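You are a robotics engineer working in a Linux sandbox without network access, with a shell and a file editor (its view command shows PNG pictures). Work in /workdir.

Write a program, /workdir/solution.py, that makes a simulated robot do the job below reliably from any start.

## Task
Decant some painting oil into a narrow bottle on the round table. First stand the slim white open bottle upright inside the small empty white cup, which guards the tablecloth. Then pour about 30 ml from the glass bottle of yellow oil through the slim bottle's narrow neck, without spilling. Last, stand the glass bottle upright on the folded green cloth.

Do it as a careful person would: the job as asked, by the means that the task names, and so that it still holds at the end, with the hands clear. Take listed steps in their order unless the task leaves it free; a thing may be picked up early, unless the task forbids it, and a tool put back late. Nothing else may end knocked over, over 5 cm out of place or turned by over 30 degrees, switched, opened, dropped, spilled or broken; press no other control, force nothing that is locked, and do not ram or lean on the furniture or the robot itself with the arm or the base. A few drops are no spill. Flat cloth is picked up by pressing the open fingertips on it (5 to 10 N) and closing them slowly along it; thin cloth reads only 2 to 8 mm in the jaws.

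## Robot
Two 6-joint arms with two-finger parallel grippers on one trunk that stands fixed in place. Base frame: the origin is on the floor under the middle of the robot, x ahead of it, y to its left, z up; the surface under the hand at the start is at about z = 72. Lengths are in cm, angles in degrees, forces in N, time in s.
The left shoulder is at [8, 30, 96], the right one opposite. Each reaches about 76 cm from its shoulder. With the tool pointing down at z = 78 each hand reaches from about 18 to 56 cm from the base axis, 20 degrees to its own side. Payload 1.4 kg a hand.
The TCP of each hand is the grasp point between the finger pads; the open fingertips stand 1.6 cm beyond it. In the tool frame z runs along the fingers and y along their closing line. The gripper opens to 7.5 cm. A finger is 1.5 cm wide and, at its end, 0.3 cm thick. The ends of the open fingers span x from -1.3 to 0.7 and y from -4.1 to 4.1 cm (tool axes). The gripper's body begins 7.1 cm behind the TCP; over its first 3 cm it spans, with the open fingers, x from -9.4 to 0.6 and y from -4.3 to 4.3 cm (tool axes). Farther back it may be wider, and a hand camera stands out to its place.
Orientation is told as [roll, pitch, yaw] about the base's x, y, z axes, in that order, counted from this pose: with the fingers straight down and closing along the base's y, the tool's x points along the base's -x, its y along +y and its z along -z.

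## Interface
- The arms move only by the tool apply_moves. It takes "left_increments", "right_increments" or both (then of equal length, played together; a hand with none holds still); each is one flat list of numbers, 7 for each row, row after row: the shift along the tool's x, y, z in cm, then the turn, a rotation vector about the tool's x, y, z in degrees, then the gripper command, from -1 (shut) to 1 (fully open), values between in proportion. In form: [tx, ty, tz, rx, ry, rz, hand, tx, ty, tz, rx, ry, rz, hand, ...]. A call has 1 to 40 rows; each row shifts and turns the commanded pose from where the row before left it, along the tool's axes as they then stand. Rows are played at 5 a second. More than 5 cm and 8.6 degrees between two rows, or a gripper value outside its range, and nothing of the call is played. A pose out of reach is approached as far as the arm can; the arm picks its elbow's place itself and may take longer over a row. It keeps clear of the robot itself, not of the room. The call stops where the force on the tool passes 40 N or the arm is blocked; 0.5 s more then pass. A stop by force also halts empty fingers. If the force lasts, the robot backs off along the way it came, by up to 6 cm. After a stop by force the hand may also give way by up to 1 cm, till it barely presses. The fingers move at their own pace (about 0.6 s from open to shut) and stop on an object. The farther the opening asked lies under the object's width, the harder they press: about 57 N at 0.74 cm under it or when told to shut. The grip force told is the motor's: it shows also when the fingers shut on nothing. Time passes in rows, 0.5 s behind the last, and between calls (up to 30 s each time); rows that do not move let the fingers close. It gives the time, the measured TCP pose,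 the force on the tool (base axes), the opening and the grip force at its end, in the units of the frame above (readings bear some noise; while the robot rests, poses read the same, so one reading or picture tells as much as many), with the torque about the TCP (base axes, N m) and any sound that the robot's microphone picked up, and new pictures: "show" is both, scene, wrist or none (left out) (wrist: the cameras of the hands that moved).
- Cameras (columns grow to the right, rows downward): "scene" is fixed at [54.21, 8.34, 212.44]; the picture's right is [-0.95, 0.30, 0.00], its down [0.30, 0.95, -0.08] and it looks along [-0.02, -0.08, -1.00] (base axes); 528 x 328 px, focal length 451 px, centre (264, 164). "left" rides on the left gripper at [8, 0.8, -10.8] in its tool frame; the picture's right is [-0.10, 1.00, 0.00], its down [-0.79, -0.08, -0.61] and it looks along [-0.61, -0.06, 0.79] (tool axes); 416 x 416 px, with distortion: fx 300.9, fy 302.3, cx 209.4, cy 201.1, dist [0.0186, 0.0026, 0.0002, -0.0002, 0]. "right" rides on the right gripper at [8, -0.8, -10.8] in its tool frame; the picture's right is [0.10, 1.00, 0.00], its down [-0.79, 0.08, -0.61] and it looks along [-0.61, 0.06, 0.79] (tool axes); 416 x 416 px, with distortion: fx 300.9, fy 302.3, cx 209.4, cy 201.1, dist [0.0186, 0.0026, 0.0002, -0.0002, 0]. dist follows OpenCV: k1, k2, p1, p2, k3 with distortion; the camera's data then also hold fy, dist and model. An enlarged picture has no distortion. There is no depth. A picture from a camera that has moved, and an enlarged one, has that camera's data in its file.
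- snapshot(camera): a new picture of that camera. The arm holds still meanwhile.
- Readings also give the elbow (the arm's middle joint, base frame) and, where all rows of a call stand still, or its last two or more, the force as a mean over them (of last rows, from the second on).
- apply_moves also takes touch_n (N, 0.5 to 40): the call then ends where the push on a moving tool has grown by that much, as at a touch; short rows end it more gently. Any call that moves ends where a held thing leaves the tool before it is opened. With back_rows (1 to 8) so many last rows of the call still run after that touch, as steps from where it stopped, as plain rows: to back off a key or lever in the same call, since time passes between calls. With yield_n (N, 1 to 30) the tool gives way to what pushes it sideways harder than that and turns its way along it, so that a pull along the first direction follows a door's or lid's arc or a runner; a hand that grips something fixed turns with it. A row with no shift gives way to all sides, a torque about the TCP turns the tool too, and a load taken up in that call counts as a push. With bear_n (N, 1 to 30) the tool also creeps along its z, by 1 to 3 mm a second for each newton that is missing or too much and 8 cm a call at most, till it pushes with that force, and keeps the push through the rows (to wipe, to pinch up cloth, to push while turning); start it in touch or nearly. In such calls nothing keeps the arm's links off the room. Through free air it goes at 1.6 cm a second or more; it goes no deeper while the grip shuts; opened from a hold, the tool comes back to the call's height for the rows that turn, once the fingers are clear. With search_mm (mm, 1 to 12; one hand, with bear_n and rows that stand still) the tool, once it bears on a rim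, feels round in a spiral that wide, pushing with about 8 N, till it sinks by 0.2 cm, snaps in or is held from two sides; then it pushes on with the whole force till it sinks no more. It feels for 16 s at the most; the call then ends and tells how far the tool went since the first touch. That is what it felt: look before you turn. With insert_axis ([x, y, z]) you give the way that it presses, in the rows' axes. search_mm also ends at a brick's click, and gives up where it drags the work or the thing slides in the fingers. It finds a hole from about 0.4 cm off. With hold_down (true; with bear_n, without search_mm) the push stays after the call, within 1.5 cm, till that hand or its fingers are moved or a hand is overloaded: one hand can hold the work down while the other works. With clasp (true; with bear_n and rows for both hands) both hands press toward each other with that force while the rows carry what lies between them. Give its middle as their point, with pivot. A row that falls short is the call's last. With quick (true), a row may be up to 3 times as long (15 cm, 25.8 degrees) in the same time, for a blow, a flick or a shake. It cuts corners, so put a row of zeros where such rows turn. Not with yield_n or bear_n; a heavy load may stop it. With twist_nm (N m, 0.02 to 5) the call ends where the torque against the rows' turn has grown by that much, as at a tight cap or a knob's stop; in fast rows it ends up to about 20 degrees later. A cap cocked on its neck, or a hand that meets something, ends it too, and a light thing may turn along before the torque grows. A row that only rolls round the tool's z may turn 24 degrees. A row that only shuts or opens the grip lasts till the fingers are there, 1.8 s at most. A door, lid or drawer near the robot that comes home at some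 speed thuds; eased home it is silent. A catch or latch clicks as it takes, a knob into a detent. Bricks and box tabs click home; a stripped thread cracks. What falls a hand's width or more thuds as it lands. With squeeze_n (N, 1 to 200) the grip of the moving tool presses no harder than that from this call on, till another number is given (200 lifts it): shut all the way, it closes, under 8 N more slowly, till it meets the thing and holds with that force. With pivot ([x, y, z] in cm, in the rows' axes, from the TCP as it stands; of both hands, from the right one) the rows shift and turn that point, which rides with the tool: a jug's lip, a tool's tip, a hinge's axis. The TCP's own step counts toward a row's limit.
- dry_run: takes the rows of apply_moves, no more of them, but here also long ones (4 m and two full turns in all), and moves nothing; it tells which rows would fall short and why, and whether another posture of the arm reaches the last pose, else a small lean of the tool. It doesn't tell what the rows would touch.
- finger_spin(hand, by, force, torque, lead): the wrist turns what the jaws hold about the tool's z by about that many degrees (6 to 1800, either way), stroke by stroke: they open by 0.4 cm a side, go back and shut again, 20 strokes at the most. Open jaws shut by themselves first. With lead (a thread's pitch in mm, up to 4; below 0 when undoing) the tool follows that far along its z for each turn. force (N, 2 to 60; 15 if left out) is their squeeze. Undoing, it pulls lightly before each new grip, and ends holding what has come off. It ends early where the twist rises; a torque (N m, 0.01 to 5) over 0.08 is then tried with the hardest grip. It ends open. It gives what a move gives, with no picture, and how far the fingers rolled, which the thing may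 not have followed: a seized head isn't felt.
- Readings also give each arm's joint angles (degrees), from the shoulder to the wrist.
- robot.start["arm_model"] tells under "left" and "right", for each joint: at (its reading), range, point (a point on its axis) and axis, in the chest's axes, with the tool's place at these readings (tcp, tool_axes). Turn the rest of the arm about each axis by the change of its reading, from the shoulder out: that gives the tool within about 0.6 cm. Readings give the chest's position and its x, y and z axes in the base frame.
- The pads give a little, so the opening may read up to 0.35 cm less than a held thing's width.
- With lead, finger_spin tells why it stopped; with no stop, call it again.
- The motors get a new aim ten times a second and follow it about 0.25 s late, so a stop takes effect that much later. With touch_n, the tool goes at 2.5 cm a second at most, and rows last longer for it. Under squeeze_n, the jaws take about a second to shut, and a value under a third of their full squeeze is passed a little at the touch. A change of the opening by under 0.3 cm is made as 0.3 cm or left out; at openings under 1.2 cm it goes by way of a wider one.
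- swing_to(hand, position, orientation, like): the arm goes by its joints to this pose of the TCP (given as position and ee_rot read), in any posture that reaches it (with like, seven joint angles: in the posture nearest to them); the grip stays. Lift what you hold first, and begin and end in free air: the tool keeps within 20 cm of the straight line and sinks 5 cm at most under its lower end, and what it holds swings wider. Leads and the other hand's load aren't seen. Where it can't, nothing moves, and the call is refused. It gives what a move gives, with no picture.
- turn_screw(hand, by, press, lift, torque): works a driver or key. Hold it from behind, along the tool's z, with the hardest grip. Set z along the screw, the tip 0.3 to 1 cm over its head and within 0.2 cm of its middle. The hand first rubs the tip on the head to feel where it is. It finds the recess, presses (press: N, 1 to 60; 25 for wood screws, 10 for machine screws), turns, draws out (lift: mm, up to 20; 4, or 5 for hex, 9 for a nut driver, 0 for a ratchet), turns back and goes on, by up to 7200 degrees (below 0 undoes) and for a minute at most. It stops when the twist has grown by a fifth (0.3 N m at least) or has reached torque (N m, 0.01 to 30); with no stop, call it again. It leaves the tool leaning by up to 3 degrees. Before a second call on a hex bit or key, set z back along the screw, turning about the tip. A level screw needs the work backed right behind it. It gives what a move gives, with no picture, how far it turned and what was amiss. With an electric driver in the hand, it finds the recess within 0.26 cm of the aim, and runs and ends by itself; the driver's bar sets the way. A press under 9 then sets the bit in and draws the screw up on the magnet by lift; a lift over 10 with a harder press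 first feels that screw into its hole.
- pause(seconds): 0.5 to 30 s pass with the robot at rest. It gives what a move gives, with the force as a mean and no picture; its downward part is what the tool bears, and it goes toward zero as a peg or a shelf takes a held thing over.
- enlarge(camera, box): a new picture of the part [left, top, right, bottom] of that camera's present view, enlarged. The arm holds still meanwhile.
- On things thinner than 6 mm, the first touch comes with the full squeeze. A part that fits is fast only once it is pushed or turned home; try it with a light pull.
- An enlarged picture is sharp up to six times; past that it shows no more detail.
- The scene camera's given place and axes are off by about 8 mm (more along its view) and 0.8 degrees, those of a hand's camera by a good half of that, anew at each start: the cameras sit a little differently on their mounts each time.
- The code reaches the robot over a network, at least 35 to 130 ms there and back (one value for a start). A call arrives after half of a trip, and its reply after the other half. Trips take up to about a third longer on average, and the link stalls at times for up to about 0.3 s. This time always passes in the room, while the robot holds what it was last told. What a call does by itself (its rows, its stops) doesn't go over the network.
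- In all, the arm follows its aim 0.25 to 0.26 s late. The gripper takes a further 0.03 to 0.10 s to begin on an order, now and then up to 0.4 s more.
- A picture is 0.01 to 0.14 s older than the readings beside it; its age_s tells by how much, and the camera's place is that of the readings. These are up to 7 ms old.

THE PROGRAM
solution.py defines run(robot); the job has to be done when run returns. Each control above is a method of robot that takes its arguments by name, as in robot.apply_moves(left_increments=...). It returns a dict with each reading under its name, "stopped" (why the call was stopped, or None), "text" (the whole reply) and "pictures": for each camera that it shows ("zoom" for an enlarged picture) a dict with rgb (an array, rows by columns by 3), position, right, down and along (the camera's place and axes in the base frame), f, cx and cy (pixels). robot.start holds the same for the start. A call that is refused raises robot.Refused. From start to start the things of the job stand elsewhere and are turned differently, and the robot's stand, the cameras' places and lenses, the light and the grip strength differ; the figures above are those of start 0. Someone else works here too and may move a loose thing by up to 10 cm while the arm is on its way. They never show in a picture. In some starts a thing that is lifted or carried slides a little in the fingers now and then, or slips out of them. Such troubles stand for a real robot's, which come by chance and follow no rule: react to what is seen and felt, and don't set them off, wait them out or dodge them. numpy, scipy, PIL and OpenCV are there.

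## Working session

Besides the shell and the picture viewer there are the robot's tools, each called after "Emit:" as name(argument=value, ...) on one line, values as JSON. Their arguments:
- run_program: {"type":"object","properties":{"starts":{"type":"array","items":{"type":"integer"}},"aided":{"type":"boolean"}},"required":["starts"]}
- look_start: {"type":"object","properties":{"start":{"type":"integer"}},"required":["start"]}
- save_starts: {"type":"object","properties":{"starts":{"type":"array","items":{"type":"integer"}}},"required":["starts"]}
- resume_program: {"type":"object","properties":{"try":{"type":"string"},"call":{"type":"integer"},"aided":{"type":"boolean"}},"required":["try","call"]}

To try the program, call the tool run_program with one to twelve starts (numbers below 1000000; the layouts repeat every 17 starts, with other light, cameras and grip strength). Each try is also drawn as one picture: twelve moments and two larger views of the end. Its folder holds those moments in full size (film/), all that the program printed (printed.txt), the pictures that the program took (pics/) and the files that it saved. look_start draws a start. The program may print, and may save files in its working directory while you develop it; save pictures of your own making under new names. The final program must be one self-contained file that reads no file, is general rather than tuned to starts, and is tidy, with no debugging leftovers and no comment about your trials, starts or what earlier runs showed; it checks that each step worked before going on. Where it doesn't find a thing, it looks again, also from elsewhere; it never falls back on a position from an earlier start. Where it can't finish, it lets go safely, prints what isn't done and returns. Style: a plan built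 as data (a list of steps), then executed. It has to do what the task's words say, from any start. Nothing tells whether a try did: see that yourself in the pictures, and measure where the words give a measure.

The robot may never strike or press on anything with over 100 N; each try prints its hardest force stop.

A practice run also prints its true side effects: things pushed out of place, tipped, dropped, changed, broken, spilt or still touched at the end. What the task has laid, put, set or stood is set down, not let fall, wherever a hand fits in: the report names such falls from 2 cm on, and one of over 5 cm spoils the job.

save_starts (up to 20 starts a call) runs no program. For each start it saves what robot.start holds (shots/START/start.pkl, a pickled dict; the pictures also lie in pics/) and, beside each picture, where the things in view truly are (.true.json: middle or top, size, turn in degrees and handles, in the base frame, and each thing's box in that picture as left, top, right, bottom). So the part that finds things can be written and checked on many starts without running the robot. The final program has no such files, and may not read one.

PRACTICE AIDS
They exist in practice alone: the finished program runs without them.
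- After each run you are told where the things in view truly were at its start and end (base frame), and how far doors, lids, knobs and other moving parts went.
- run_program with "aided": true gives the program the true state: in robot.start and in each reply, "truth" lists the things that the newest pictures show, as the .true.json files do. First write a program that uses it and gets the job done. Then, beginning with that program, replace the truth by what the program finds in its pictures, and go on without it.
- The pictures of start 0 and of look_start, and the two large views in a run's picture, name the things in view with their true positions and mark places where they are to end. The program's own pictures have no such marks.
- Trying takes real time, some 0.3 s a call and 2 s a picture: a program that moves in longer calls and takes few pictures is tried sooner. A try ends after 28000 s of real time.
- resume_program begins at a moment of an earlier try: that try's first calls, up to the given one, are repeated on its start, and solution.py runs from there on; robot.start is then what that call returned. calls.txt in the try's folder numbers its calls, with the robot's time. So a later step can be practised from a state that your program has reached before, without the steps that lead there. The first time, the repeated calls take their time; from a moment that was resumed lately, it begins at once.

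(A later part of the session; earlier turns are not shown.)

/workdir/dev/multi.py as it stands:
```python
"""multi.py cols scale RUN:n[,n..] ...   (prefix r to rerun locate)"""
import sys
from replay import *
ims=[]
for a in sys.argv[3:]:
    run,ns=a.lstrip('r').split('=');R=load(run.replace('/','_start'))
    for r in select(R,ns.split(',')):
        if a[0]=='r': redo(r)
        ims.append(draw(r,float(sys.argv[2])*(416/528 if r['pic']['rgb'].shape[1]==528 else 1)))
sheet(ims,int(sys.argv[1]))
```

View /workdir/runs/040_start172/film.png

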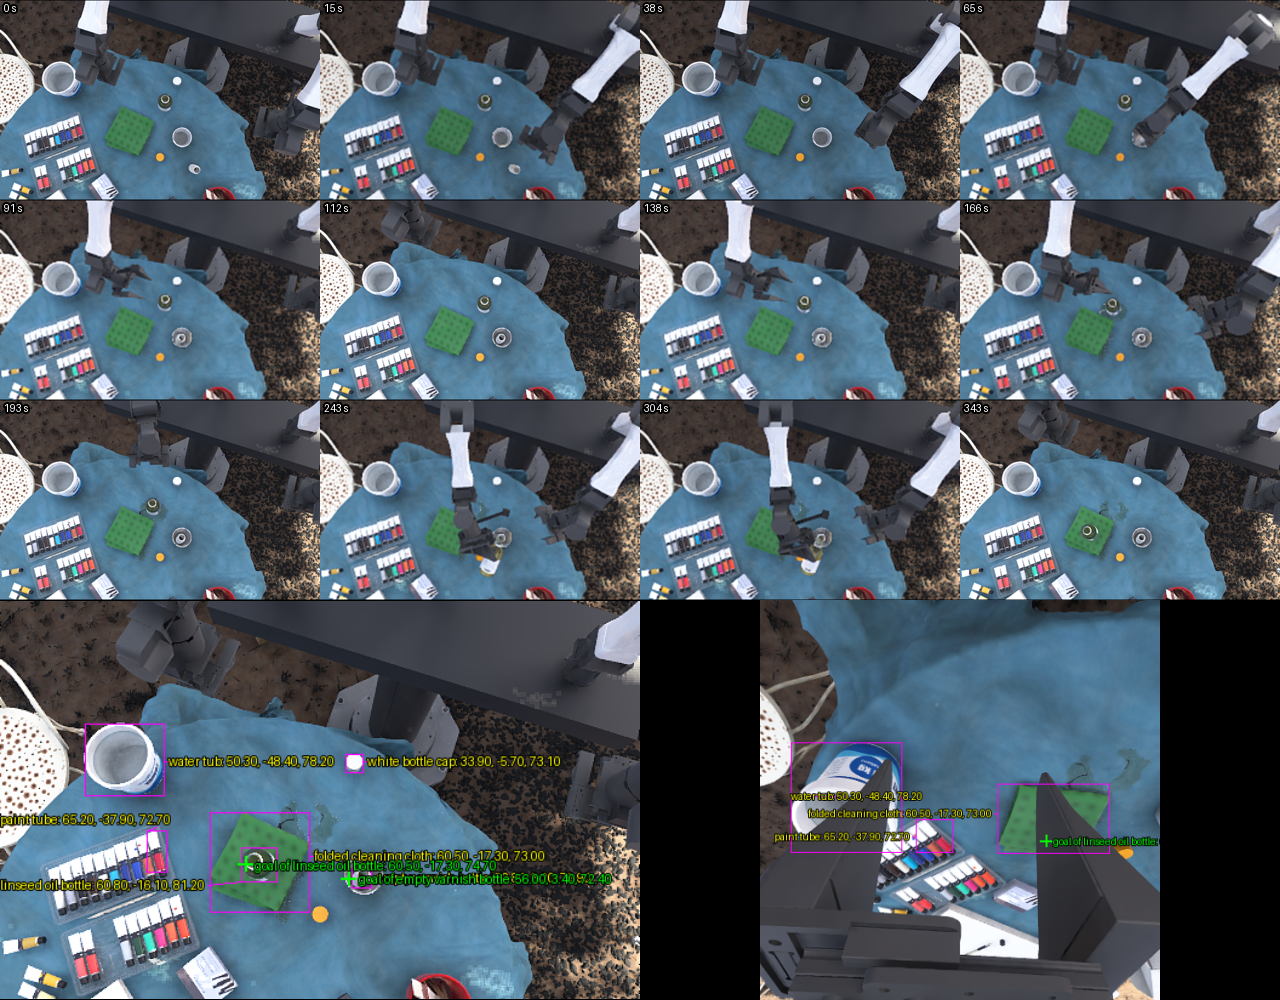

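```bash
cd /workdir/runs; grep -B1 -A2 "left the tool" 0[234]*/trace.txt | grep -v GAP | cut -c1-200 | grep -E " [lr] [0-9]+ at|left the tool" | head -40; ls -d 0[234]*/ | wc -l; ls 040_start172
```

```text
036_start125/trace.txt:44 t101    TEXT stopped in row 7 (right hand): the held thing left the tool; the commanded pose is now the measured one
036_start125/trace.txt-44 t101 r 9 at [47.8  5.  86.1] err [0.55 0.48 0.  ] dq [ 0.1  0.5 -0.1 -3.   1.   0.7] sl 14 op 2.42
036_start131/trace.txt:45 t102    TEXT stopped in row 7 (right hand): the held thing left the tool; the commanded pose is now the measured one
036_start131/trace.txt-45 t102 r 9 at [42.   2.  85.3] err [ 0.25  0.3  -0.65] dq [-0.   1.7 -0.2 -2.3  1.5 -0.3] sl 14 op 2.38
038_start150/trace.txt:61 t147    TEXT stopped in row 10 (left hand): the held thing left the tool; the commanded pose is now the measured one
038_start150/trace.txt-61 t147 l 39 at [57.4  8.2 97.8] err [-0.16  0.23  5.3 ] dq [ 0.2 -7.2 -3.2 12.9  0.4  0.2] sl 24 op 0.00
040_start167/trace.txt:49 t104    TEXT stopped in row 8 (right hand): the held thing left the tool; the commanded pose is now the measured one
040_start167/trace.txt-49 t104 r 9 at [51.4 -0.7 86.8] err [0.28 0.26 0.4 ] dq [-0.   0.5 -0.9 -0.5  1.3 -0.6] sl 13 op 2.44
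040_start172/trace.txt:49 t102    TEXT stopped in row 9 (right hand): the held thing left the tool; the commanded pose is now the measured one
040_start172/trace.txt-49 t102 r 9 at [46.2 -6.9 86.9] err [0.75 0.19 0.84] dq [-0.1 -0.2 -1.  -1.   0.8 -0.3] sl 13 op 2.40
040_start172/trace.txt:76 t163    TEXT stopped in row 17 (right hand): the held thing left the tool; the commanded pose is now the measured one
040_start172/trace.txt-76 t163 r 50 at [ 47.  -12.8  92.9] err [-15.5  -15.58   4.31] dq [-17.6 -19.8  13.3  66.4  21.9 -14.9] sl 13 op 0.00
88
calls.txt
film
film.png
pics
printed.txt
solution.py
trace.pkl
trace.txt
```

```bash
cd /workdir/runs/040_start173; grep -v "GAP" trace.txt | sed -n '/^34 /,/^90 /p' | cut -c1-210 | head -90
```

```text
34 t74   see CUP sc 0.76 q 0.88 (0.88 0.88 0.88) d [-0.28  0.02 -0.26] lean [ 0.4  0.3 -0. ] true-place [ 0.39 -0.08 -0.2 ]
34 t74   see NECK sc 0.63 q 0.85 (0.85 0.79 0.85 0.85) d [-0.24  0.29 -0.08] lean [-0.5 -0.5 -0. ] 
34 t74 ## pick up the oil bottle
35 t79 l 17 at [31.4 33.1 99.4] err [0.37 0.08 0.41] dq [ 0.1 -0.1 -1.   0.  -0.1  0.2] sl 12 op 7.51
36 t83 r 13 at [50.4 -9.5 91.8] err [0.12 0.04 0.07] dq [ 0.   0.1 -0.3 -0.  -0.1  0.2] sl 25 op 7.51
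37 t83 watch 0.82 0.71 0.50 oil  [62.9 -5.5]e[ 0.2 -0.7] cup [57.9  5.5]e[ 0.4 -0.1] gree [ 50.4 -21.5]e[ 0.5 -1.7]
38 t83   see OIL sc 0.63 q 0.82 (0.28 0.82) d [ 0.41 -1.39 -0.7 ] lean [ 0.8  0.9 -0. ] true-place [-0.21  0.71  0.7 ]
40 t96 r 38 at [ 62.3 -14.3  85.3] err [-0.01 -0.06  0.19] dq [-0.1 -0.  -0.3  0.4  0.1 -0.4] sl 5 op 7.51
41 t96   see OIL sc 0.39 q 0.84 (0.51 0.84) d [0.4  0.82 0.53] lean [-0.2  3.8  0. ] true-place [-0.62 -0.11  0.17]
43 t108 r 37 at [51.2 -9.9 91.3] err [ 0.08  0.04 -0.31] dq [-0.1  0.3  0.2 -0.5  0.2  0.2] sl 25 op 7.51
44 t108 watch 0.82 0.71 0.45 oil  [63.7 -6.1]e[-0.6 -0.1] cup [58.7  4.9]e[-0.4  0.5] gree [ 51.2 -22.1]e[-0.3 -1.1]
45 t108   see OIL sc 0.62 q 0.83 (0.38 0.83) d [-0.63  0.01 -0.69] lean [ 0.5  1.  -0. ] true-place [ 0.01 -0.12  0.69]
46 t113 r 13 at [56.3 -8.7 85.5] err [-0.3   0.12  0.02] dq [ 0.2 -0.3  0.2  0.4 -0.   0.1] sl 33 op 7.51
47 t113   see OIL sc 0.50 q 0.93 (0.93 0.93) d [ 0.71 -0.1  -0.12] lean [-0.4  0.4 -0. ] true-place [-0.7  -0.02  0.81]
48 t115 r 5 at [60.5 -7.4 82.1] err [-0.05  0.12  0.24] dq [ 0.2 -0.4  0.5 -0.4 -0.3  0. ] sl 26 op 7.51
49 t115   see OIL sc 0.10 q 0.80 (0.80 0.50 0.51 0.80 0.56) d [-0.03  0.03  0.21] lean [-0.1  0.1  0. ] true-place [-0.67 -0.06  0.6 ]
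50 t118 r 5 at [63.6 -6.3 78.5] err [-0.14 -0.12 -0.03] dq [-0.  -0.2  0.3  0.2 -0.  -0. ] sl 18 op 7.51
51 t118   see OIL sc 0.07 q 0.81 (0.81 0.79 0.81 0.80 0.36) d [0.03 0.09 0.13] lean [-0.1  0.1 -0. ] true-place [-0.7  -0.15  0.47]
51 t118 ## setback: the oil bottle is not where it was expected
51 t118 ## free the hands after a setback
52 t121 r 9 at [61.8 -7.  88.2] err [-0.04 -0.06 -0.39] dq [-0.   0.5 -0.2  0.3 -0.1 -0.1] sl 19 op 7.51
53 t127 r 26 at [ 30.9 -32.8  99.2] err [-0.07  0.23  0.18] dq [ 0.5 -0.5  0.   0.1 -0.1  0.5] sl 9 op 7.51
53 t127 ## find the things
54 t127 survey 0.82 oil  [63.8 -6.1]e[-0.7 -0.1] cup [58.8  4.9]e[-0.5  0.5] gree [ 51.3 -22.1]e[-0.4 -1.1]
54 t127 ## see that it stands upright
55 t133 l 17 at [47.1  9.8 88.6] err [ 0.1  -0.    0.19] dq [-0.   0.1 -0.6  0.6  0.2 -0.1] sl 36 op 7.51
56 t133   see CUP sc 0.76 q 0.88 (0.88 0.88 0.88) d [-1.03  0.63 -0.09] lean [-0.1 -0.2  0. ] true-place [ 0.56 -0.08 -0.11]
56 t133   see NECK sc 0.65 q 0.87 (0.87 0.81 0.84 0.87) d [-0.14  0.28 -0.09] lean [-0.3 -0.5 -0. ] 
56 t133 ## pick up the oil bottle
57 t138 l 17 at [30.8 32.9 99. ] err [-0.16 -0.07 -0.04] dq [-0.  -0.   0.2  0.2 -0.1 -0.1] sl 12 op 7.51
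58 t143 r 15 at [50.2 -9.7 91.8] err [ 0.08 -0.14  0.  ] dq [-0.2  0.1 -0.2  0.1 -0.  -0.3] sl 25 op 7.51
59 t143 watch 0.82 0.71 0.49 oil  [62.7 -5.5]e[ 0.4 -0.7] cup [57.7  5.5]e[ 0.6 -0.1] gree [ 50.2 -21.5]e[ 0.7 -1.7]
60 t143   see OIL sc 0.65 q 0.84 (0.84 0.84) d [ 0.55 -0.51 -0.68] lean [ 0.4  0.  -0. ] true-place [-0.19 -0.17  0.68]
61 t146 r 3 at [ 50.8 -10.   91.3] err [ 0.14 -0.05  0.25] dq [-0.1 -0.2 -0.1 -0.1 -0.  -0.1] sl 25 op 7.51
62 t146 watch 0.82 0.70 0.45 oil  [63.3 -6. ]e[-0.2 -0.2] cup [58.3  5. ]e[0.  0.4] gree [ 50.8 -22. ]e[ 0.1 -1.2]
63 t146   see OIL sc 0.61 q 0.82 (0.82 0.82) d [ 0.04 -0.25 -0.7 ] lean [ 0.1 -0.1 -0. ] true-place [-0.23  0.08  0.7 ]
64 t150 r 11 at [ 58.1 -11.   85.3] err [ 0.    0.06 -0.14] dq [ 0.1  0.3 -0.2  0.1 -0.2  0.1] sl 29 op 7.51
65 t150   see OIL sc 0.39 q 0.69 (0.69 0.69 0.73) d [-0.34 -0.13  0.16] lean [-0.1  0.4  0. ] true-place [0.11 0.21 0.54]
66 t152 r 4 at [60.6 -8.8 82.2] err [ 0.17 -0.    0.16] dq [-0.   0.1 -0.5  0.2 -0.1  0.2] sl 25 op 7.51
67 t152   see OIL sc 0.12 q 0.70 (0.70 0.51 0.56 0.74 0.56) d [ 0.23 -0.08  0.02] lean [ 0.2 -0.3 -0. ] true-place [-0.12  0.29  0.53]
68 t155 r 5 at [63.1 -6.6 78.7] err [-0.11 -0.07  0.12] dq [-0.1 -0.4  0.6 -0.1  0.1 -0.2] sl 18 op 7.51
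69 t155   see OIL sc 0.07 q 0.69 (0.69 0.69 0.45 0.31 0.54) d [ 0.09  0.09 -0.1 ] lean [-0.  0.  0.] true-place [-0.21  0.2   0.62]
69 t155 ## setback: the oil bottle is not where it was expected
69 t155 ## free the hands after a setback
70 t158 r 9 at [61.6 -7.8 88.5] err [-0.07  0.14 -0.17] dq [ 0.1  0.2 -0.1  0.1 -0.   0.2] sl 18 op 7.51
71 t164 r 23 at [ 30.9 -32.8  99.1] err [-0.07  0.2   0.13] dq [ 0.3 -0.4  0.1  0.   0.2  0. ] sl 9 op 7.51
71 t164 ## find the things
72 t164 survey 0.82 oil  [63.2 -6.5]e[-0.1  0.3] cup [58.2  4.5]e[0.1 0.9] gree [ 50.7 -22.5]e[ 0.2 -0.7]
72 t164 ## see that it stands upright
73 t170 l 17 at [46.4  9.7 88.1] err [-0.14  0.15 -0.26] dq [ 0.1  0.1  0.3  0.   0.1 -0. ] sl 37 op 7.51
74 t170   see CUP sc 0.76 q 0.90 (0.90 0.90 0.90) d [-0.4   0.94  0.09] lean [-0.   0.2  0. ] true-place [ 0.48 -0.05 -0.2 ]
74 t170   see NECK sc 0.60 q 0.76 (0.80 0.76 0.80 0.80) d [-0.04  0.29  0.12] lean [ 0.2 -0.3 -0. ] 
74 t170 ## pick up the oil bottle
75 t174 l 17 at [31.  32.9 99.2] err [-0.01 -0.09  0.2 ] dq [-0.1 -0.2 -0.2  0.2 -0.1 -0.2] sl 12 op 7.51
76 t179 r 15 at [50.2 -9.9 91.8] err [-0.01 -0.3   0.06] dq [-0.3 -0.3  0.3  0.1 -0.  -0.2] sl 25 op 7.51
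77 t179 watch 0.82 0.70 0.48 oil  [62.8 -5.5]e[ 0.3 -0.7] cup [57.8  5.5]e[ 0.5 -0.1] gree [ 50.3 -21.5]e[ 0.6 -1.7]
78 t179   see OIL sc 0.59 q 0.83 (0.83 0.83) d [ 0.45 -0.5  -0.72] lean [-0.1 -0.1 -0. ] true-place [-0.18 -0.16  0.72]
79 t182 r 3 at [50.7 -9.9 91. ] err [ 0.04  0.03 -0.03] dq [-0.   0.1 -0.1 -0.   0.1  0.1] sl 25 op 7.51
80 t182 watch 0.82 0.70 0.45 oil  [63.3 -6. ]e[-0.2 -0.2] cup [58.3  5. ]e[0.  0.4] gree [ 50.8 -22. ]e[ 0.1 -1.2]
81 t182   see OIL sc 0.65 q 0.85 (0.85 0.85) d [ 0.02 -0.12 -0.68] lean [-0.  -0.1 -0. ] true-place [-0.2  -0.04  0.68]
82 t188 r 22 at [55.4 -9.5 83.3] err [ 0.07  0.02 -0.12] dq [ 0.   0.3 -0.4  0.5 -0.2 -0. ] sl 44 op 7.51
83 t188   see OIL sc 0.48 q 0.88 (0.88 0.88) d [ 0.49  0.22 -0.27] lean [-0.7 -0.7  0. ] true-place [-0.69 -0.26  0.95]
84 t190 r 5 at [60.  -7.6 80.9] err [0.16 0.02 0.26] dq [-0.  -0.1 -0.  -0.4 -0.   0.1] sl 37 op 7.51
85 t190   see OIL sc 0.12 q 0.88 (0.88 0.45 0.44 0.49) d [0.25 0.14 0.21] lean [-0.4  0.8  0. ] true-place [-0.94 -0.4   0.74]
86 t193 r 5 at [64.1 -5.9 78.6] err [ 0.03 -0.07  0.26] dq [-0.1 -0.4  0.2 -0.1  0.1 -0.1] sl 28 op 7.51
87 t193   see OIL sc 0.04 q 0.48 (0.47 0.48) d [-0.67 -0.8   0.45] lean [-0. -0.  0.] true-place [-0.26  0.4   0.29]
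87 t193 ## setback: the oil bottle is not where it was expected
87 t193 ## free the hands after a setback
88 t196 r 9 at [61.7 -6.8 87.5] err [ 0.02  0.05 -0.32] dq [-0.   0.4  0.1 -0.5  0.2 -0.2] sl 32 op 7.51
89 t202 r 27 at [ 31.  -32.9  99.3] err [-0.03  0.13  0.29] dq [ 0.4 -0.1 -0.6  0.7 -0.2  0.5] sl 9 op 7.51
89 t202 ## find the things
90 t202 survey 0.82 oil  [64.  -5.8]e[-0.9 -0.4] cup [59.   5.2]e[-0.7  0.2] gree [ 51.5 -21.8]e[-0.6 -1.4]
```

```bash
cd /workdir/dev; python multi.py 4 1 040/173=41,47,49,51,67,69,85,87; grep -l "set a bottle down" ../runs/0[3-4]*/trace.txt
```

```text
../runs/038_start156/trace.txt
../runs/039_start161/trace.txt
```

View /workdir/dev/m.png

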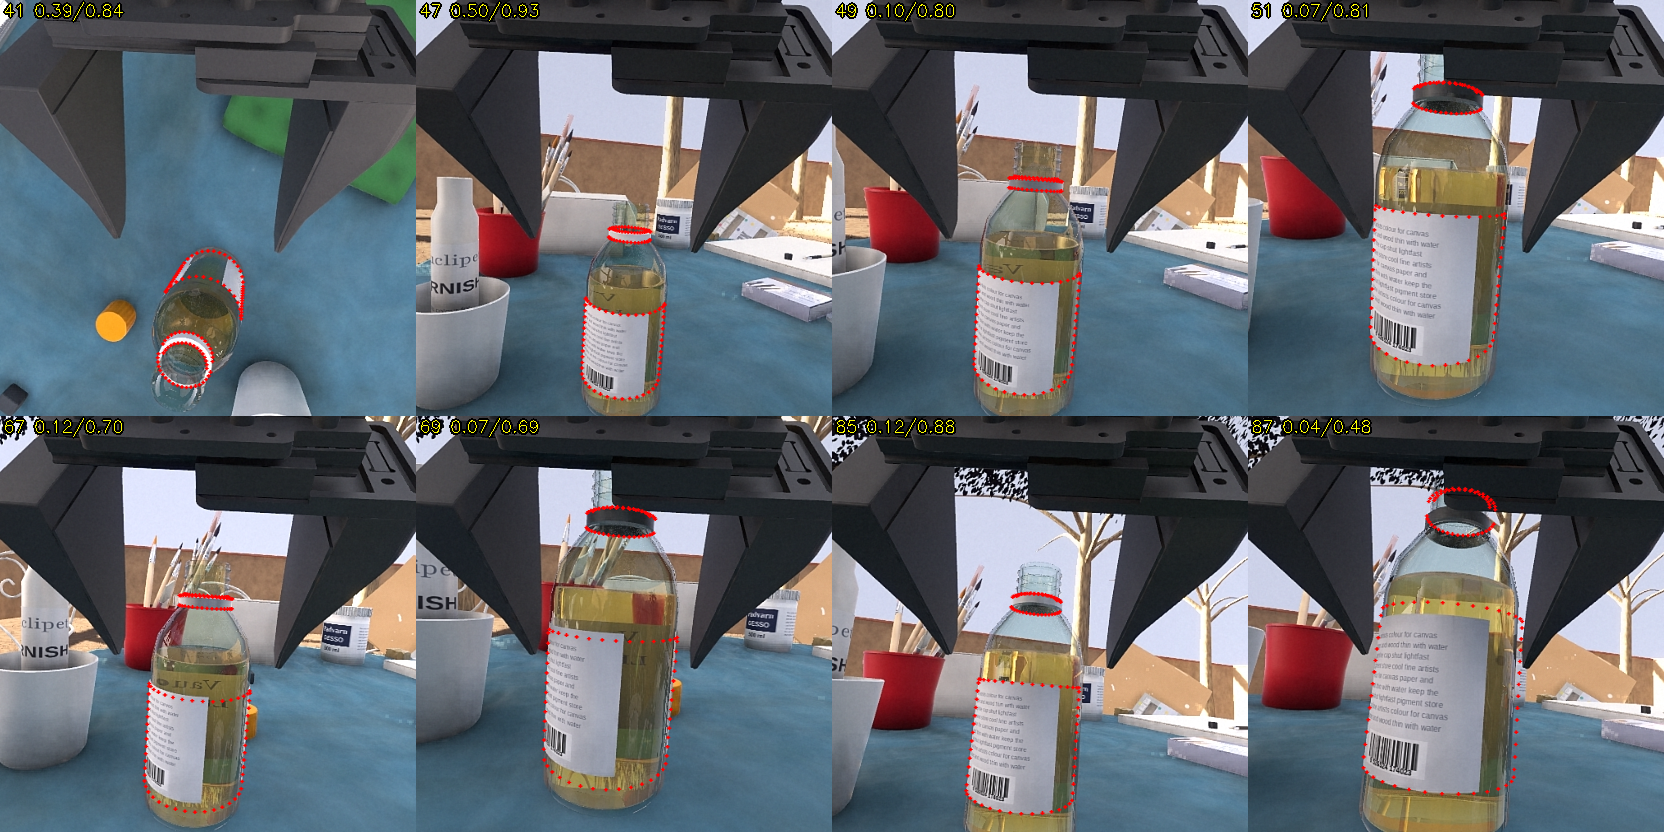

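```bash
cd /workdir/dev; python brief.py 040_start167 040_start169; grep -v "GAP" ../runs/040_start167/trace.txt | grep -E "MOUTH|AIM|GAUGE|##|COLLAR" | sed -n '/^8[0-9] /,$p' | cut -c1-170 | head -150
```

```text
===== 040_start167 209 t310 175 5 52 grips 2.93@10.3 5.74@7.3 5.63@7.2
   22 t53 SLID slim bottle [0.  0.  0.7] 0.00
   33 t69 MOVED empty varnish bottle [58.5  8.2 80. ] -> [59.   8.1 79.9] tilt 0
   49 t104    TEXT stopped in row 8 (right hand): the held thing left the tool; the commanded pose is now the measured one
   49 t104 ## setback: the oil bottle slipped out
   81 t178 SLID oil bottle [-0.02  0.03  0.6 ] 1.23
   103 t196 ## pouring is broken off: the slim bottle's mouth is not where it was expected
   124 t214 ## pouring is broken off: the slim bottle's mouth is not where it was expected
   129 t220 SLID oil bottle [-0.07 -0.07  0.29] 3.95
   169 t248 SLID oil bottle [ 0.   -0.   -0.38] 0.21
   196 t284 CLOTH changed 0 green 196 true [ -0.1  -0.7 -15.1]
   197 t284 SLID oil bottle [-0.06  0.01  0.12] 3.30
   204 t294 CLOTH changed 0 green 186 true [-0.5 -0.9 -8.4]
   205 t296 MOVED linseed oil bottle [ 61.  -14.2  81.4] -> [ 61.3 -13.1  81.2] tilt 0
   q FINGERS 0.99@0/0.93 SLIM 0.91@8/0.62 SHADED 0.85@10/0.87 CUP 0.86@17/0.78 RIM 0.95@22/0.99 NECK 0.82@55/0.73 OIL 0.83@44/0.53 COLLAR 0.64@163/0.42 MOUTH 0.75@145/0.22 BAND 0.75@164/0.46
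   rest j4 max 3.6 norm max 3.9 mean 3.3
   V 51:161 57:161 61:160 66:159 72:160 75:160 76:161 77:161 71:161 74:161 75:160 77:161 79:158 80:159 71:158 74:159 76:159 77:157 80:158 81:157 81:157 82:154 83:152 83:147 84:142 84:135 84:135 84:132 84:132 84:131 84:131 84:130 75:132 77:130 79:129 80:129 maxhead 0.59
   gap [-0.15 -0.32  1.57] min [-0.69 -0.59  1.29] max [ 0.16 -0.14  1.83] true-own [ 0.01 -0.29  0.16 -0.79] first [ 0.64 -0.23  4.08]
===== 040_start169 143 t227 150 10 64 grips 2.92@10.2 5.71@7.0
   24 t59 MOVED mixing cup [64.5 14.3 75.5] -> [62.6 12.7 75.5] tilt 0
   36 t75 MOVED empty varnish bottle [62.8 12.5 80. ] -> [63.5 12.2 79.9] tilt 0
   128 t197 CLOTH changed 0 green 187 true [  0.7  -1.  -14.6]
   138 t210 CLOTH changed 0 green 168 true [ 0.2 -1.  -8.2]
   q FINGERS 0.99@0/0.97 SLIM 0.90@6/0.61 SHADED 0.91@10/0.85 CUP 0.87@56/0.79 RIM 0.98@26/1.00 NECK 0.91@39/0.76 OIL 0.78@47/0.49 COLLAR 0.77@123/0.42 MOUTH 0.74@71/0.69 BAND 0.79@63/0.67
   rest j4 max 4.7 norm max 4.8 mean 3.7
   V 64:173 68:173 72:177 74:173 75:172 77:171 79:172 80:169 80:167 81:164 82:160 83:155 83:151 83:148 83:146 83:147 84:142 73:146 76:142 78:142 79:141 maxhead 0.56
   gap [0.   0.04 1.52] min [-0.33 -0.15  1.13] max [0.13 0.25 1.83] true-own [0.17 0.07 0.08 0.32] first [ 1.14 -0.12  4.16]
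81 t178   see COLLAR sc 0.74 q 0.91 d [ 0.11 -0.03 -0.6 ]
81 t178   see MOUTH sc 1.00 q 0.85 (0.85 0.85 0.85 0.85) d [0.02 0.03 0.01] lean [ 0.5 -0.6  0. ] 
81 t178 AIM gap [-0.64  0.34  3.27] tilt 56.6 mouth [59.05  8.21 88.04] true [-0.63  0.08  3.5 ] tilt 56
82 t178 GAUGE tilt 56.6 level -2.66 head -2.92 V 160.8 off [-0.39  0.21  0.81] 
84 t181   see COLLAR sc 0.76 q 0.89 d [ 0.11  0.05 -0.02]
84 t181   see MOUTH sc 1.00 q 0.88 (0.88 0.88 0.88) d [-0.03  0.02 -0.03] lean [ 0.5 -0.9  0. ] 
84 t181 AIM gap [-0.15  0.14  3.04] tilt 61.2 mouth [59.01  8.23 88.01] true [-0.08 -0.04  3.22] tilt 61
85 t181 GAUGE tilt 61.2 level -2.32 head -2.38 V 159.5 off [-0.41  0.23  0.83] 
87 t184   see COLLAR sc 0.76 q 0.84 d [-0.04 -0.05 -0.02]
87 t184   see MOUTH sc 1.00 q 0.79 (0.79 0.79 0.79 0.79 0.79) d [ 0.04 -0.07 -0.13] lean [ 0.4 -0.9  0. ] 
87 t184 AIM gap [-0.09  0.07  2.14] tilt 66.5 mouth [59.06  8.16 87.88] true [ 0.   -0.15  2.21] tilt 66
88 t184 GAUGE tilt 66.5 level -1.86 head -1.69 V 159.0 off [-0.41  0.27  0.87] 
90 t186   see COLLAR sc 0.68 q 0.89 d [-0.   -0.05 -0.02]
90 t186   see MOUTH sc 0.96 q 0.76 (0.76 0.76 0.76 0.76 0.76) d [-0.07  0.02  0.05] lean [ 0.2 -0.3 -0. ] 
90 t186 AIM gap [-0.22 -0.07  2.07] tilt 72.4 mouth [58.99  8.18 87.94] true [-0.14 -0.22  2.17] tilt 72
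91 t186 GAUGE tilt 72.4 level -1.25 head -0.83 V 160.1 off [-0.43  0.3   0.79] 
93 t189   see COLLAR sc 0.71 q 0.82 d [ 0.05 -0.02 -0.04]
93 t189   see MOUTH sc 0.83 q 0.76 (0.76 0.76 0.76 0.76 0.76) d [-0.03  0.08 -0.02] lean [ 0.1 -0.7 -0. ] 
93 t189 AIM gap [-0.22 -0.03  1.65] tilt 74.6 mouth [58.96  8.26 87.92] true [-0.21 -0.16  1.82] tilt 74
94 t189 GAUGE tilt 74.6 level -1.02 head -0.50 V 160.0 off [-0.47  0.29  0.79] 
96 t191   see COLLAR sc 0.68 q 0.82 d [ 0.01 -0.03 -0.09]
96 t191   see MOUTH sc 0.75 q 0.78 (0.78 0.78 0.78 0.78 0.76) d [-0.03 -0.   -0.04] lean [ 0.6 -0.4  0. ] 
96 t191 AIM gap [-0.2   0.03  1.44] tilt 75.7 mouth [58.93  8.25 87.88] true [-0.1  -0.15  1.59] tilt 75
97 t191 GAUGE tilt 75.7 level -0.89 head -0.33 V 161.1 off [-0.47  0.32  0.83] 
99 t193   see COLLAR sc 0.62 q 0.81 d [ 0.02 -0.02 -0.03]
99 t193   see MOUTH sc 0.51 q 0.81 (0.79 0.81 0.79 0.79 0.79) d [-0.02 -0.01  0.01] lean [ 0.4 -0.4  0. ] 
99 t193 AIM gap [-0.19 -0.05  1.29] tilt 77.3 mouth [58.91  8.24 87.89] true [-0.07 -0.23  1.34] tilt 77
100 t193 GAUGE tilt 77.3 level -0.73 head -0.10 V 160.8 off [-0.48  0.31  0.84] 
101 t193   see COLLAR sc 0.64 q 0.81 d [ 0.01 -0.03 -0.08]
101 t193   see MOUTH sc 0.50 q 0.79 (0.79 0.79 0.79 0.79 0.79) d [ 0.01  0.   -0.  ] lean [ 0.5 -0.6 -0. ] 
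101 t193 AIM gap [-0.18 -0.05  1.29] tilt 77.3 mouth [58.92  8.24 87.89] true [-0.07 -0.23  1.34] tilt 77
103 t196   see COLLAR sc 0.54 q 0.76 d [ 0.02 -0.01 -0.03]
103 t196   see MOUTH sc 0.22 q 0.82 (0.77 0.77 0.79 0.82) d [-0.06  0.07 -0.02] lean [ 0.4 -0.2  0. ] 
103 t196 ## pouring is broken off: the slim bottle's mouth is not where it was expected
106 t200 GAUGE tilt 71.0 level -1.37 head -1.01 V 161.3 off [-0.47  0.34  0.87] poured -0.9
108 t202   see COLLAR sc 0.67 q 0.85 d [ 0.   -0.01 -0.02]
108 t202   see MOUTH sc 0.77 q 0.78 (0.78 0.78 0.78 0.78 0.78) d [ 0.03 -0.04  0.  ] lean [ 0.7 -0.5  0. ] 
108 t202 AIM gap [-0.12  0.04  1.5 ] tilt 74.2 mouth [58.95  8.21 87.89] true [-0.01 -0.14  1.62] tilt 74
109 t202 GAUGE tilt 74.2 level -1.04 head -0.54 V 161.3 off [-0.47  0.37  0.85] poured -0.8
111 t204   see COLLAR sc 0.61 q 0.80 d [ 0.02  0.02 -0.04]
111 t204   see MOUTH sc 0.76 q 0.79 (0.79 0.79 0.79 0.79 0.79) d [ 0.01  0.   -0.  ] lean [-0.  -0.5 -0. ] 
111 t204 AIM gap [-0.15  0.03  1.41] tilt 75.4 mouth [58.96  8.21 87.89] true [-0.1  -0.13  1.59] tilt 75
112 t204 GAUGE tilt 75.4 level -0.94 head -0.39 V 159.9 off [-0.48  0.36  0.9 ] poured 0.5
114 t207   see COLLAR sc 0.61 q 0.79 d [-0.03 -0.02 -0.01]
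114 t207   see MOUTH sc 0.71 q 0.78 (0.78 0.78 0.78 0.78 0.76) d [ 0.01 -0.06 -0.04] lean [ 0.1 -0.5 -0. ] 
114 t207 AIM gap [-0.22  0.09  1.42] tilt 77.0 mouth [58.98  8.15 87.85] true [-0.09 -0.16  1.57] tilt 76
115 t207 GAUGE tilt 77.0 level -0.77 head -0.16 V 160.6 off [-0.5  0.4  0.9] poured -0.1
116 t207   see COLLAR sc 0.62 q 0.77 d [-0.05 -0.    0.01]
116 t207   see MOUTH sc 0.69 q 0.76 (0.76 0.76 0.76 0.76 0.78) d [0.   0.03 0.02] lean [ 0.3 -0.6  0. ] 
116 t207 AIM gap [-0.22  0.12  1.39] tilt 77.0 mouth [58.98  8.18 87.87] true [-0.09 -0.16  1.57] tilt 76
118 t210   see COLLAR sc 0.58 q 0.82 d [ 0.01 -0.08  0.03]
118 t210   see MOUTH sc 0.26 q 0.82 (0.82 0.82 0.82) d [ 0.03 -0.07 -0.06] lean [ 0.2 -0.3 -0. ] 
118 t210 AIM gap [-0.31  0.05  1.31] tilt 79.2 mouth [59.    8.1  87.82] true [-0.17 -0.16  1.41] tilt 78
119 t210 GAUGE tilt 79.2 level -0.58 head 0.13 V 158.4 off [-0.54  0.42  0.8 ] poured 2.0
121 t212   see COLLAR sc 0.63 q 0.82 d [-0.08 -0.1   0.08]
121 t212   see MOUTH sc 0.22 q 0.81 (0.81 0.81 0.79) d [-0.1   0.11  0.01] lean [ 0.5 -0.3  0. ] 
121 t212 AIM gap [-0.29 -0.    1.09] tilt 80.2 mouth [58.91  8.21 87.83] true [-0.17 -0.28  1.29] tilt 79
122 t212 GAUGE tilt 80.2 level -0.48 head 0.27 V 158.8 off [-0.52  0.43  0.91] poured 1.6
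124 t214   see COLLAR sc 0.52 q 0.79 d [ 0.03  0.06 -0.  ]
124 t214   see MOUTH sc 0.22 q 0.76 (0.74 0.74 0.76 0.74) d [ 0.03 -0.06 -0.  ] lean [-0.3  0.5 -0. ] 
124 t214 ## pouring is broken off: the slim bottle's mouth is not where it was expected
127 t218 GAUGE tilt 70.9 level -1.44 head -1.08 V 158.0 off [-0.48  0.45  0.93] poured 2.4
129 t220   see COLLAR sc 0.75 q 0.82 d [ 0.35  0.07 -0.3 ]
129 t220   see MOUTH sc 0.61 q 0.78 (0.78 0.78 0.78 0.78 0.78) d [ 0.04  0.06 -0.  ] lean [ 0.4 -1.1 -0. ] 
129 t220 AIM gap [-0.21  0.5   1.15] tilt 73.5 mouth [58.95  8.28 87.82] true [-0.14  0.27  1.24] tilt 73
130 t220 GAUGE tilt 73.5 level -1.16 head -0.69 V 158.8 off [-0.51  0.42  0.91] poured 1.6
132 t223   see COLLAR sc 0.76 q 0.86 d [-0.05  0.    0.07]
132 t223   see MOUTH sc 0.65 q 0.76 (0.76 0.76 0.76 0.76 0.76) d [ 0.05 -0.06  0.  ] lean [ 0.4 -1.  -0. ] 
132 t223 AIM gap [-0.01 -0.1   1.28] tilt 75.8 mouth [59.    8.22 87.83] true [ 0.13 -0.43  1.49] tilt 75
133 t223 GAUGE tilt 75.8 level -0.92 head -0.36 V 158.8 off [-0.55  0.46  0.95] poured 1.6
135 t225   see COLLAR sc 0.69 q 0.78 d [ 0.01  0.01 -0.01]
135 t225   see MOUTH sc 0.70 q 0.77 (0.77 0.77 0.77 0.77 0.77) d [-0.02  0.03  0.08] lean [ 0.  -0.7 -0. ] 
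135 t225 AIM gap [-0.14 -0.07  1.41] tilt 77.3 mouth [58.98  8.25 87.91] true [-0.06 -0.32  1.54] tilt 77
136 t225 GAUGE tilt 77.3 level -0.79 head -0.16 V 157.1 off [-0.58  0.45  0.85] poured 3.3
137 t225   see COLLAR sc 0.73 q 0.83 d [ 0.   -0.02 -0.01]
137 t225   see MOUTH sc 0.72 q 0.77 (0.77 0.77 0.77 0.77 0.77) d [-0.   -0.   -0.02] lean [ 0.  -0.7 -0. ] 
137 t225 AIM gap [-0.14 -0.07  1.43] tilt 77.3 mouth [58.98  8.25 87.89] true [-0.06 -0.32  1.54] tilt 77
139 t228   see COLLAR sc 0.54 q 0.77 d [-0.01 -0.    0.05]
139 t228   see MOUTH sc 0.80 q 0.78 (0.78 0.78 0.78) d [-0.07  0.09 -0.04] lean [ 0.3 -0.4 -0. ] 
139 t228 AIM gap [-0.22 -0.02  1.55] tilt 80.1 mouth [58.91  8.34 87.85] true [-0.05 -0.31  1.79] tilt 79
140 t228 GAUGE tilt 80.1 level -0.50 head 0.24 V 158.0 off [-0.59  0.46  0.88] poured 2.4
142 t230   see COLLAR sc 0.51 q 0.69 d [0.02 0.   0.08]
142 t230   see MOUTH sc 0.42 q 0.78 (0.82 0.78 0.70 0.78) d [ 0.09 -0.17  0.01] lean [-0.  -0.5 -0. ] 
142 t230 AIM gap [-0.02 -0.12  1.3 ] tilt 80.9 mouth [59.    8.17 87.86] true [ 0.16 -0.42  1.46] tilt 80
143 t230 GAUGE tilt 80.9 level -0.43 head 0.35 V 157.2 off [-0.57  0.47  0.9 ] poured 3.3
145 t232   see COLLAR sc 0.49 q 0.73 d [-0.02  0.02  0.1 ]
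145 t232   see MOUTH sc 0.43 q 0.75 (0.75 0.75 0.65 0.75 0.75) d [ 0.01  0.04 -0.02] lean [-0.1  0.4 -0. ] 
145 t232 AIM gap [ 0.09 -0.07  1.25] tilt 80.9 mouth [59.01  8.21 87.84] true [ 0.15 -0.35  1.36] tilt 80
146 t232 GAUGE tilt 80.9 level -0.44 head 0.34 V 156.8 off [-0.54  0.5   0.89] poured 3.6
148 t234   see COLLAR sc 0.46 q 0.70 d [ 0.01 -0.02 -0.01]
148 t234   see MOUTH sc 0.65 q 0.81 (0.82 0.81 0.80 0.81) d [-0.09  0.11  0.08] lean [ 0.3  0.1 -0. ] 
148 t234 AIM gap [-0.39 -0.01  1.65] tilt 82.2 mouth [58.92  8.32 87.92] true [-0.36 -0.24  1.83] tilt 81
149 t234 GAUGE tilt 82.2 level -0.35 head 0.48 V 154.2 off [-0.55  0.47  0.76] poured 6.2
151 t236   see COLLAR sc 0.45 q 0.70 d [ 0.07 -0.04 -0.09]
151 t236   see MOUTH sc 0.41 q 0.77 (0.77 0.77 0.77 0.77) d [ 0.06 -0.18 -0.07] lean [-0.2 -0.2  0. ] 
151 t236 AIM gap [-0.14 -0.08  1.39] tilt 82.6 mouth [58.99  8.14 87.85] true [-0.04 -0.34  1.51] tilt 82
152 t236 GAUGE tilt 82.6 level -0.34 head 0.51 V 152.2 off [-0.52  0.48  0.91] poured 8.2
154 t238   see COLLAR sc 0.52 q 0.65 d [0.   0.03 0.28]
154 t238   see MOUTH sc 0.42 q 0.78 (0.78 0.78 0.78 0.78 0.70) d [-0.    0.03 -0.01] lean [-0.2 -0.5  0. ] 
154 t238 AIM gap [ 0.03 -0.01  1.37] tilt 83.1 mouth [58.98  8.17 87.84] true [-0.05 -0.32  1.51] tilt 82
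155 t238 GAUGE tilt 83.1 level -0.37 head 0.50 V 147.2 off [-0.34  0.6   0.88] poured 13.2
157 t240   see COLLAR sc 0.51 q 0.73 d [-0.02 -0.   -0.11]
157 t240   see MOUTH sc 0.58 q 0.80 (0.80 0.80 0.80 0.80 0.81) d [-0.1   0.22 -0.03] lean [ 0.5  0.1 -0. ] 
157 t240 AIM gap [-0.57  0.14  1.62] tilt 84.4 mouth [58.89  8.4  87.8 ] true [-0.69 -0.14  1.65] tilt 84
158 t240 GAUGE tilt 84.4 level -0.33 head 0.59 V 142.0 off [-0.42  0.53  0.87] poured 18.4
160 t242   see COLLAR sc 0.50 q 0.69 d [-0.03  0.04  0.06]
160 t242   see MOUTH sc 0.41 q 0.81 (0.74 0.81 0.81) d [-0.09 -0.26  0.09] lean [-0.8  0.9  0. ] 
160 t242 AIM gap [-0.18 -0.34  1.4 ] tilt 84.5 mouth [58.8   8.14 87.9 ] true [ 0.06 -0.59  1.65] tilt 84
161 t242 GAUGE tilt 84.5 level -0.43 head 0.49 V 134.7 off [-0.43  0.56  0.89] poured 25.7
163 t244   see COLLAR sc 0.42 q 0.64 d [-0.03  0.02  0.1 ]
163 t244   see MOUTH sc 0.43 q 0.79 (0.81 0.79 0.81 0.74 0.75) d [ 0.02  0.02 -0.03] lean [-0.7  1.1  0. ] 
163 t244 AIM gap [-0.19  0.03  1.39] tilt 84.5 mouth [58.82  8.16 87.87] true [-0.07 -0.31  1.55] tilt 84
164 t244 GAUGE tilt 84.5 level -0.42 head 0.51 V 135.2 off [-0.38  0.59  0.86] poured 25.2
166 t246   see COLLAR sc 0.55 q 0.67 d [-0.03 -0.01 -0.22]
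166 t246   see MOUTH sc 0.43 q 0.76 (0.78 0.76 0.77 0.78) d [ 0.11  0.03 -0.03] lean [-0.2  0.9 -0. ] 
166 t246 AIM gap [-0.26  0.05  1.36] tilt 84.1 mouth [58.93  8.19 87.84] true [-0.07 -0.21  1.58] tilt 83
167 t246 GAUGE tilt 84.1 level -0.51 head 0.40 V 132.4 off [-0.53  0.5   0.87] poured 28.0
169 t248   see COLLAR sc 0.48 q 0.65 d [-0.02  0.    0.38]
169 t248   see MOUTH sc 0.44 q 0.78 (0.78 0.78 0.78 0.78) d [-0.03  0.08  0.02] lean [-0.5  0.8 -0. ] 
169 t248 AIM gap [0.14 0.1  1.47] tilt 84.5 mouth [58.9   8.27 87.85] true [-0.07 -0.28  1.55] tilt 84
170 t248 GAUGE tilt 84.5 level -0.47 head 0.45 V 132.1 off [-0.35  0.68  0.83] poured 28.3
172 t249   see COLLAR sc 0.47 q 0.66 d [ 0.08 -0.08  0.06]
172 t249   see MOUTH sc 0.53 q 0.75 (0.75 0.75 0.75 0.75) d [ 0.09 -0.06 -0.03] lean [ 0.7 -0.2 -0. ] 
172 t249 AIM gap [0.08 0.06 1.5 ] tilt 84.4 mouth [58.99  8.21 87.83] true [-0.26 -0.23  1.65] tilt 84
173 t249 GAUGE tilt 84.4 level -0.50 head 0.42 V 131.2 off [-0.25  0.73  0.86] poured 29.2
175 t251   see COLLAR sc 0.49 q 0.66 d [-0.03  0.02 -0.23]
175 t251   see MOUTH sc 0.52 q 0.80 (0.79 0.80 0.79 0.80) d [-0.02  0.02 -0.02] lean [0.2 0.4 0. ] 
175 t251 AIM gap [-0.29 -0.05  1.39] tilt 84.2 mouth [58.97  8.24 87.81] true [-0.45 -0.41  1.58] tilt 83
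176 t251 GAUGE tilt 84.2 level -0.51 head 0.40 V 131.3 off [-0.38  0.6   0.88] poured 29.2
178 t253   see COLLAR sc 0.56 q 0.73 d [ 0.03  0.05 -0.05]
178 t253   see MOUTH sc 0.57 q 0.78 (0.78 0.78 0.78 0.78) d [ 0.02 -0.01 -0.  ] lean [1. 0. 0.] 
178 t253 AIM gap [-0.24 -0.05  1.5 ] tilt 84.3 mouth [58.99  8.22 87.81] true [-0.36 -0.36  1.65] tilt 84
179 t253 GAUGE tilt 84.3 level -0.53 head 0.39 V 129.5 off [-0.4   0.59  0.9 ] poured 30.9
182 t258 GAUGE tilt 75.0 level -1.48 head -0.95 V 131.8 off [-0.39  0.6   0.85] poured 28.7
184 t260   see COLLAR sc 0.60 q 0.84 d [ 0.    0.06 -0.23]
184 t260   see MOUTH sc 0.32 q 0.82 (0.82 0.82 0.67 0.82 0.82) d [ 0.06 -0.03  0.  ] lean [ 0.4 -1.2 -0. ] 
184 t260 AIM gap [-0.25  0.04  0.63] tilt 76.6 mouth [59.05  8.19 87.81] true [-0.18 -0.23  0.77] tilt 76
185 t260 GAUGE tilt 76.6 level -1.34 head -0.74 V 129.8 off [-0.54  0.51  0.9 ] poured 30.7
187 t262   see COLLAR sc 0.60 q 0.79 d [-0.03 -0.07  0.06]
187 t262   see MOUTH sc 0.45 q 0.77 (0.77 0.77 0.71 0.77 0.77) d [-0.04 -0.06 -0.01] lean [-0.2 -0.5  0. ] 
187 t262 AIM gap [-0.24  0.09  1.15] tilt 78.9 mouth [59.01  8.13 87.79] true [-0.07 -0.17  1.21] tilt 78
188 t262 GAUGE tilt 78.9 level -1.10 head -0.40 V 128.9 off [-0.56  0.51  0.88] poured 31.5
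190 t264   see COLLAR sc 0.60 q 0.71 d [-0.05 -0.01  0.05]
190 t264   see MOUTH sc 0.45 q 0.80 (0.80 0.80 0.80 0.80 0.80) d [-0.07  0.18  0.03] lean [-0.  -0.3 -0. ] 
190 t264 AIM gap [-0.02  0.1   1.39] tilt 80.4 mouth [58.94  8.31 87.82] true [ 0.14 -0.23  1.46] tilt 80
191 t264 GAUGE tilt 80.4 level -0.94 head -0.18 V 129.4 off [-0.56  0.52  0.89] poured 31.0
192 t269 ## stand the oil bottle on the cloth
197 t284   see COLLAR sc 0.81 q 0.92 d [ 0.29 -0.01 -0.13]
207 t298 ## take the hands clear
209 t310 ## done, with about 31 ml poured
```

```bash
cd /workdir/dev; python multi.py 4 1 040/167=101,103,118,124,145,160,184,187; cd ../runs; grep "MOVED empty" 03[6-9]*/trace.txt 040*/trace.txt | cut -c1-140; grep -v GAP 040_start169/trace.txt | sed -n '/^26 /,/^39 /p' | cut -c1-200
```

```text
036_start125/trace.txt:28 t64 MOVED empty varnish bottle [58.6  7.  80. ] -> [59.6  6.7 79.9] tilt 0
037_start130/trace.txt:112 t317 MOVED empty varnish bottle [57.7  6.5 79.9] -> [57.9  3.9 79.6] tilt 29
040_start167/trace.txt:33 t69 MOVED empty varnish bottle [58.5  8.2 80. ] -> [59.   8.1 79.9] tilt 0
040_start169/trace.txt:36 t75 MOVED empty varnish bottle [62.8 12.5 80. ] -> [63.5 12.2 79.9] tilt 0
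040_start172/trace.txt:33 t66 MOVED empty varnish bottle [56.4  3.3 80. ] -> [56.8  3.  79.9] tilt 0
26 t61   inhand true-own [-0.43 -0.08 -0.97] tilt 4 own 0
26 t61   flanks q 0.64 foot [-0.46  0.06  0.01] d [-0.03  0.05  0.  ]
26 t61   see RIM sc 1.00 q 0.98 (0.98 0.98) d [0.46 0.19 0.02] lean [ 0.3 -0.1  0. ] true-place [ 0.23  0.03 -0.99]
27 t63 l 2 at [62.2 12.6 85.6] err [0.06 0.08 0.23] dq [ 0.1 -0.3  0.1 -0.1 -0.1  0. ] sl 28 op 2.88 T [62.7 12.5 81.9] 5
28 t63   inhand true-own [-0.47  0.01 -1.02] tilt 5 own 0
28 t63   flanks q 0.75 foot [-0.52  0.12  0.01] d [ 0.02  0.1  -0.  ]
28 t63   see RIM sc 1.00 q 1.00 (1.00 1.00) d [0.02 0.05 0.02] lean [ 0.3 -0.1 -0. ] true-place [ 0.21 -0.01 -1.01]
29 t65 l 2 at [62.2 12.4 84.7] err [ 0.04 -0.11  0.1 ] dq [-0.1  0.1 -0.4  0.4 -0.  -0.1] sl 28 op 2.88 T [62.7 12.5 81. ] 4
30 t66 l 2 at [62.1 12.5 84.2] err [-0.03 -0.    0.05] dq [-0.  -0.  -0.1  0.3  0.   0. ] sl 29 op 2.88 T [62.6 12.6 80.6] 4
31 t68 l 2 at [62.1 12.5 83.9] err [-0.01 -0.03  0.15] dq [-0.1 -0.2  0.1 -0.1  0.1 -0. ] sl 29 op 2.88 T [62.6 12.6 80.3] 5
32 t69 l 2 at [62.2 12.4 83.6] err [ 0.09 -0.15  0.24] dq [-0.1 -0.2  0.  -0.3  0.  -0.1] sl 29 op 2.88 T [62.8 12.5 80. ] 5
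33 t70 l 2 at [62.4 12.5 83.6] err [ 0.29 -0.06  0.64] dq [ 0.  -0.5  0.2 -0.8  0.  -0. ] sl 29 op 2.88 T [63.  12.5 80. ] 6
34 t72 l 2 at [62.5 12.5 83.6] err [ 0.34 -0.06  1.01] dq [ 0.1 -0.9  0.1 -0.5 -0.1  0. ] sl 29 op 2.88 T [63.1 12.4 80. ] 6
35 t74 l 3 at [62.4 12.5 83.7] err [ 0.2  -0.04  0.09] dq [ 0.   0.   0.1 -0.8 -0.1  0.1] sl 29 op 2.88 T [62.8 12.5 80. ] 5
36 t75 MOVED empty varnish bottle [62.8 12.5 80. ] -> [63.5 12.2 79.9] tilt 0
37 t78 l 9 at [60.2 13.2 93.5] err [ 0.12  0.09 -0.19] dq [ 0.2  0.3 -0.1 -0.2 -0.1 -0.1] sl 27 op 7.48
37 t78 ## see that it stands upright
38 t82 l 10 at [49.2 16.6 89.9] err [-0.07  0.02  0.11] dq [ 0.  -0.3  0.2 -0.  -0.1  0.2] sl 37 op 7.48
39 t82   see CUP sc 0.79 q 0.88 (0.88 0.88 0.88) d [-0.01 -0.49 -0.25] lean [ 0.7  0.8 -0. ] true-place [ 0.42  0.47 -0.76]
```

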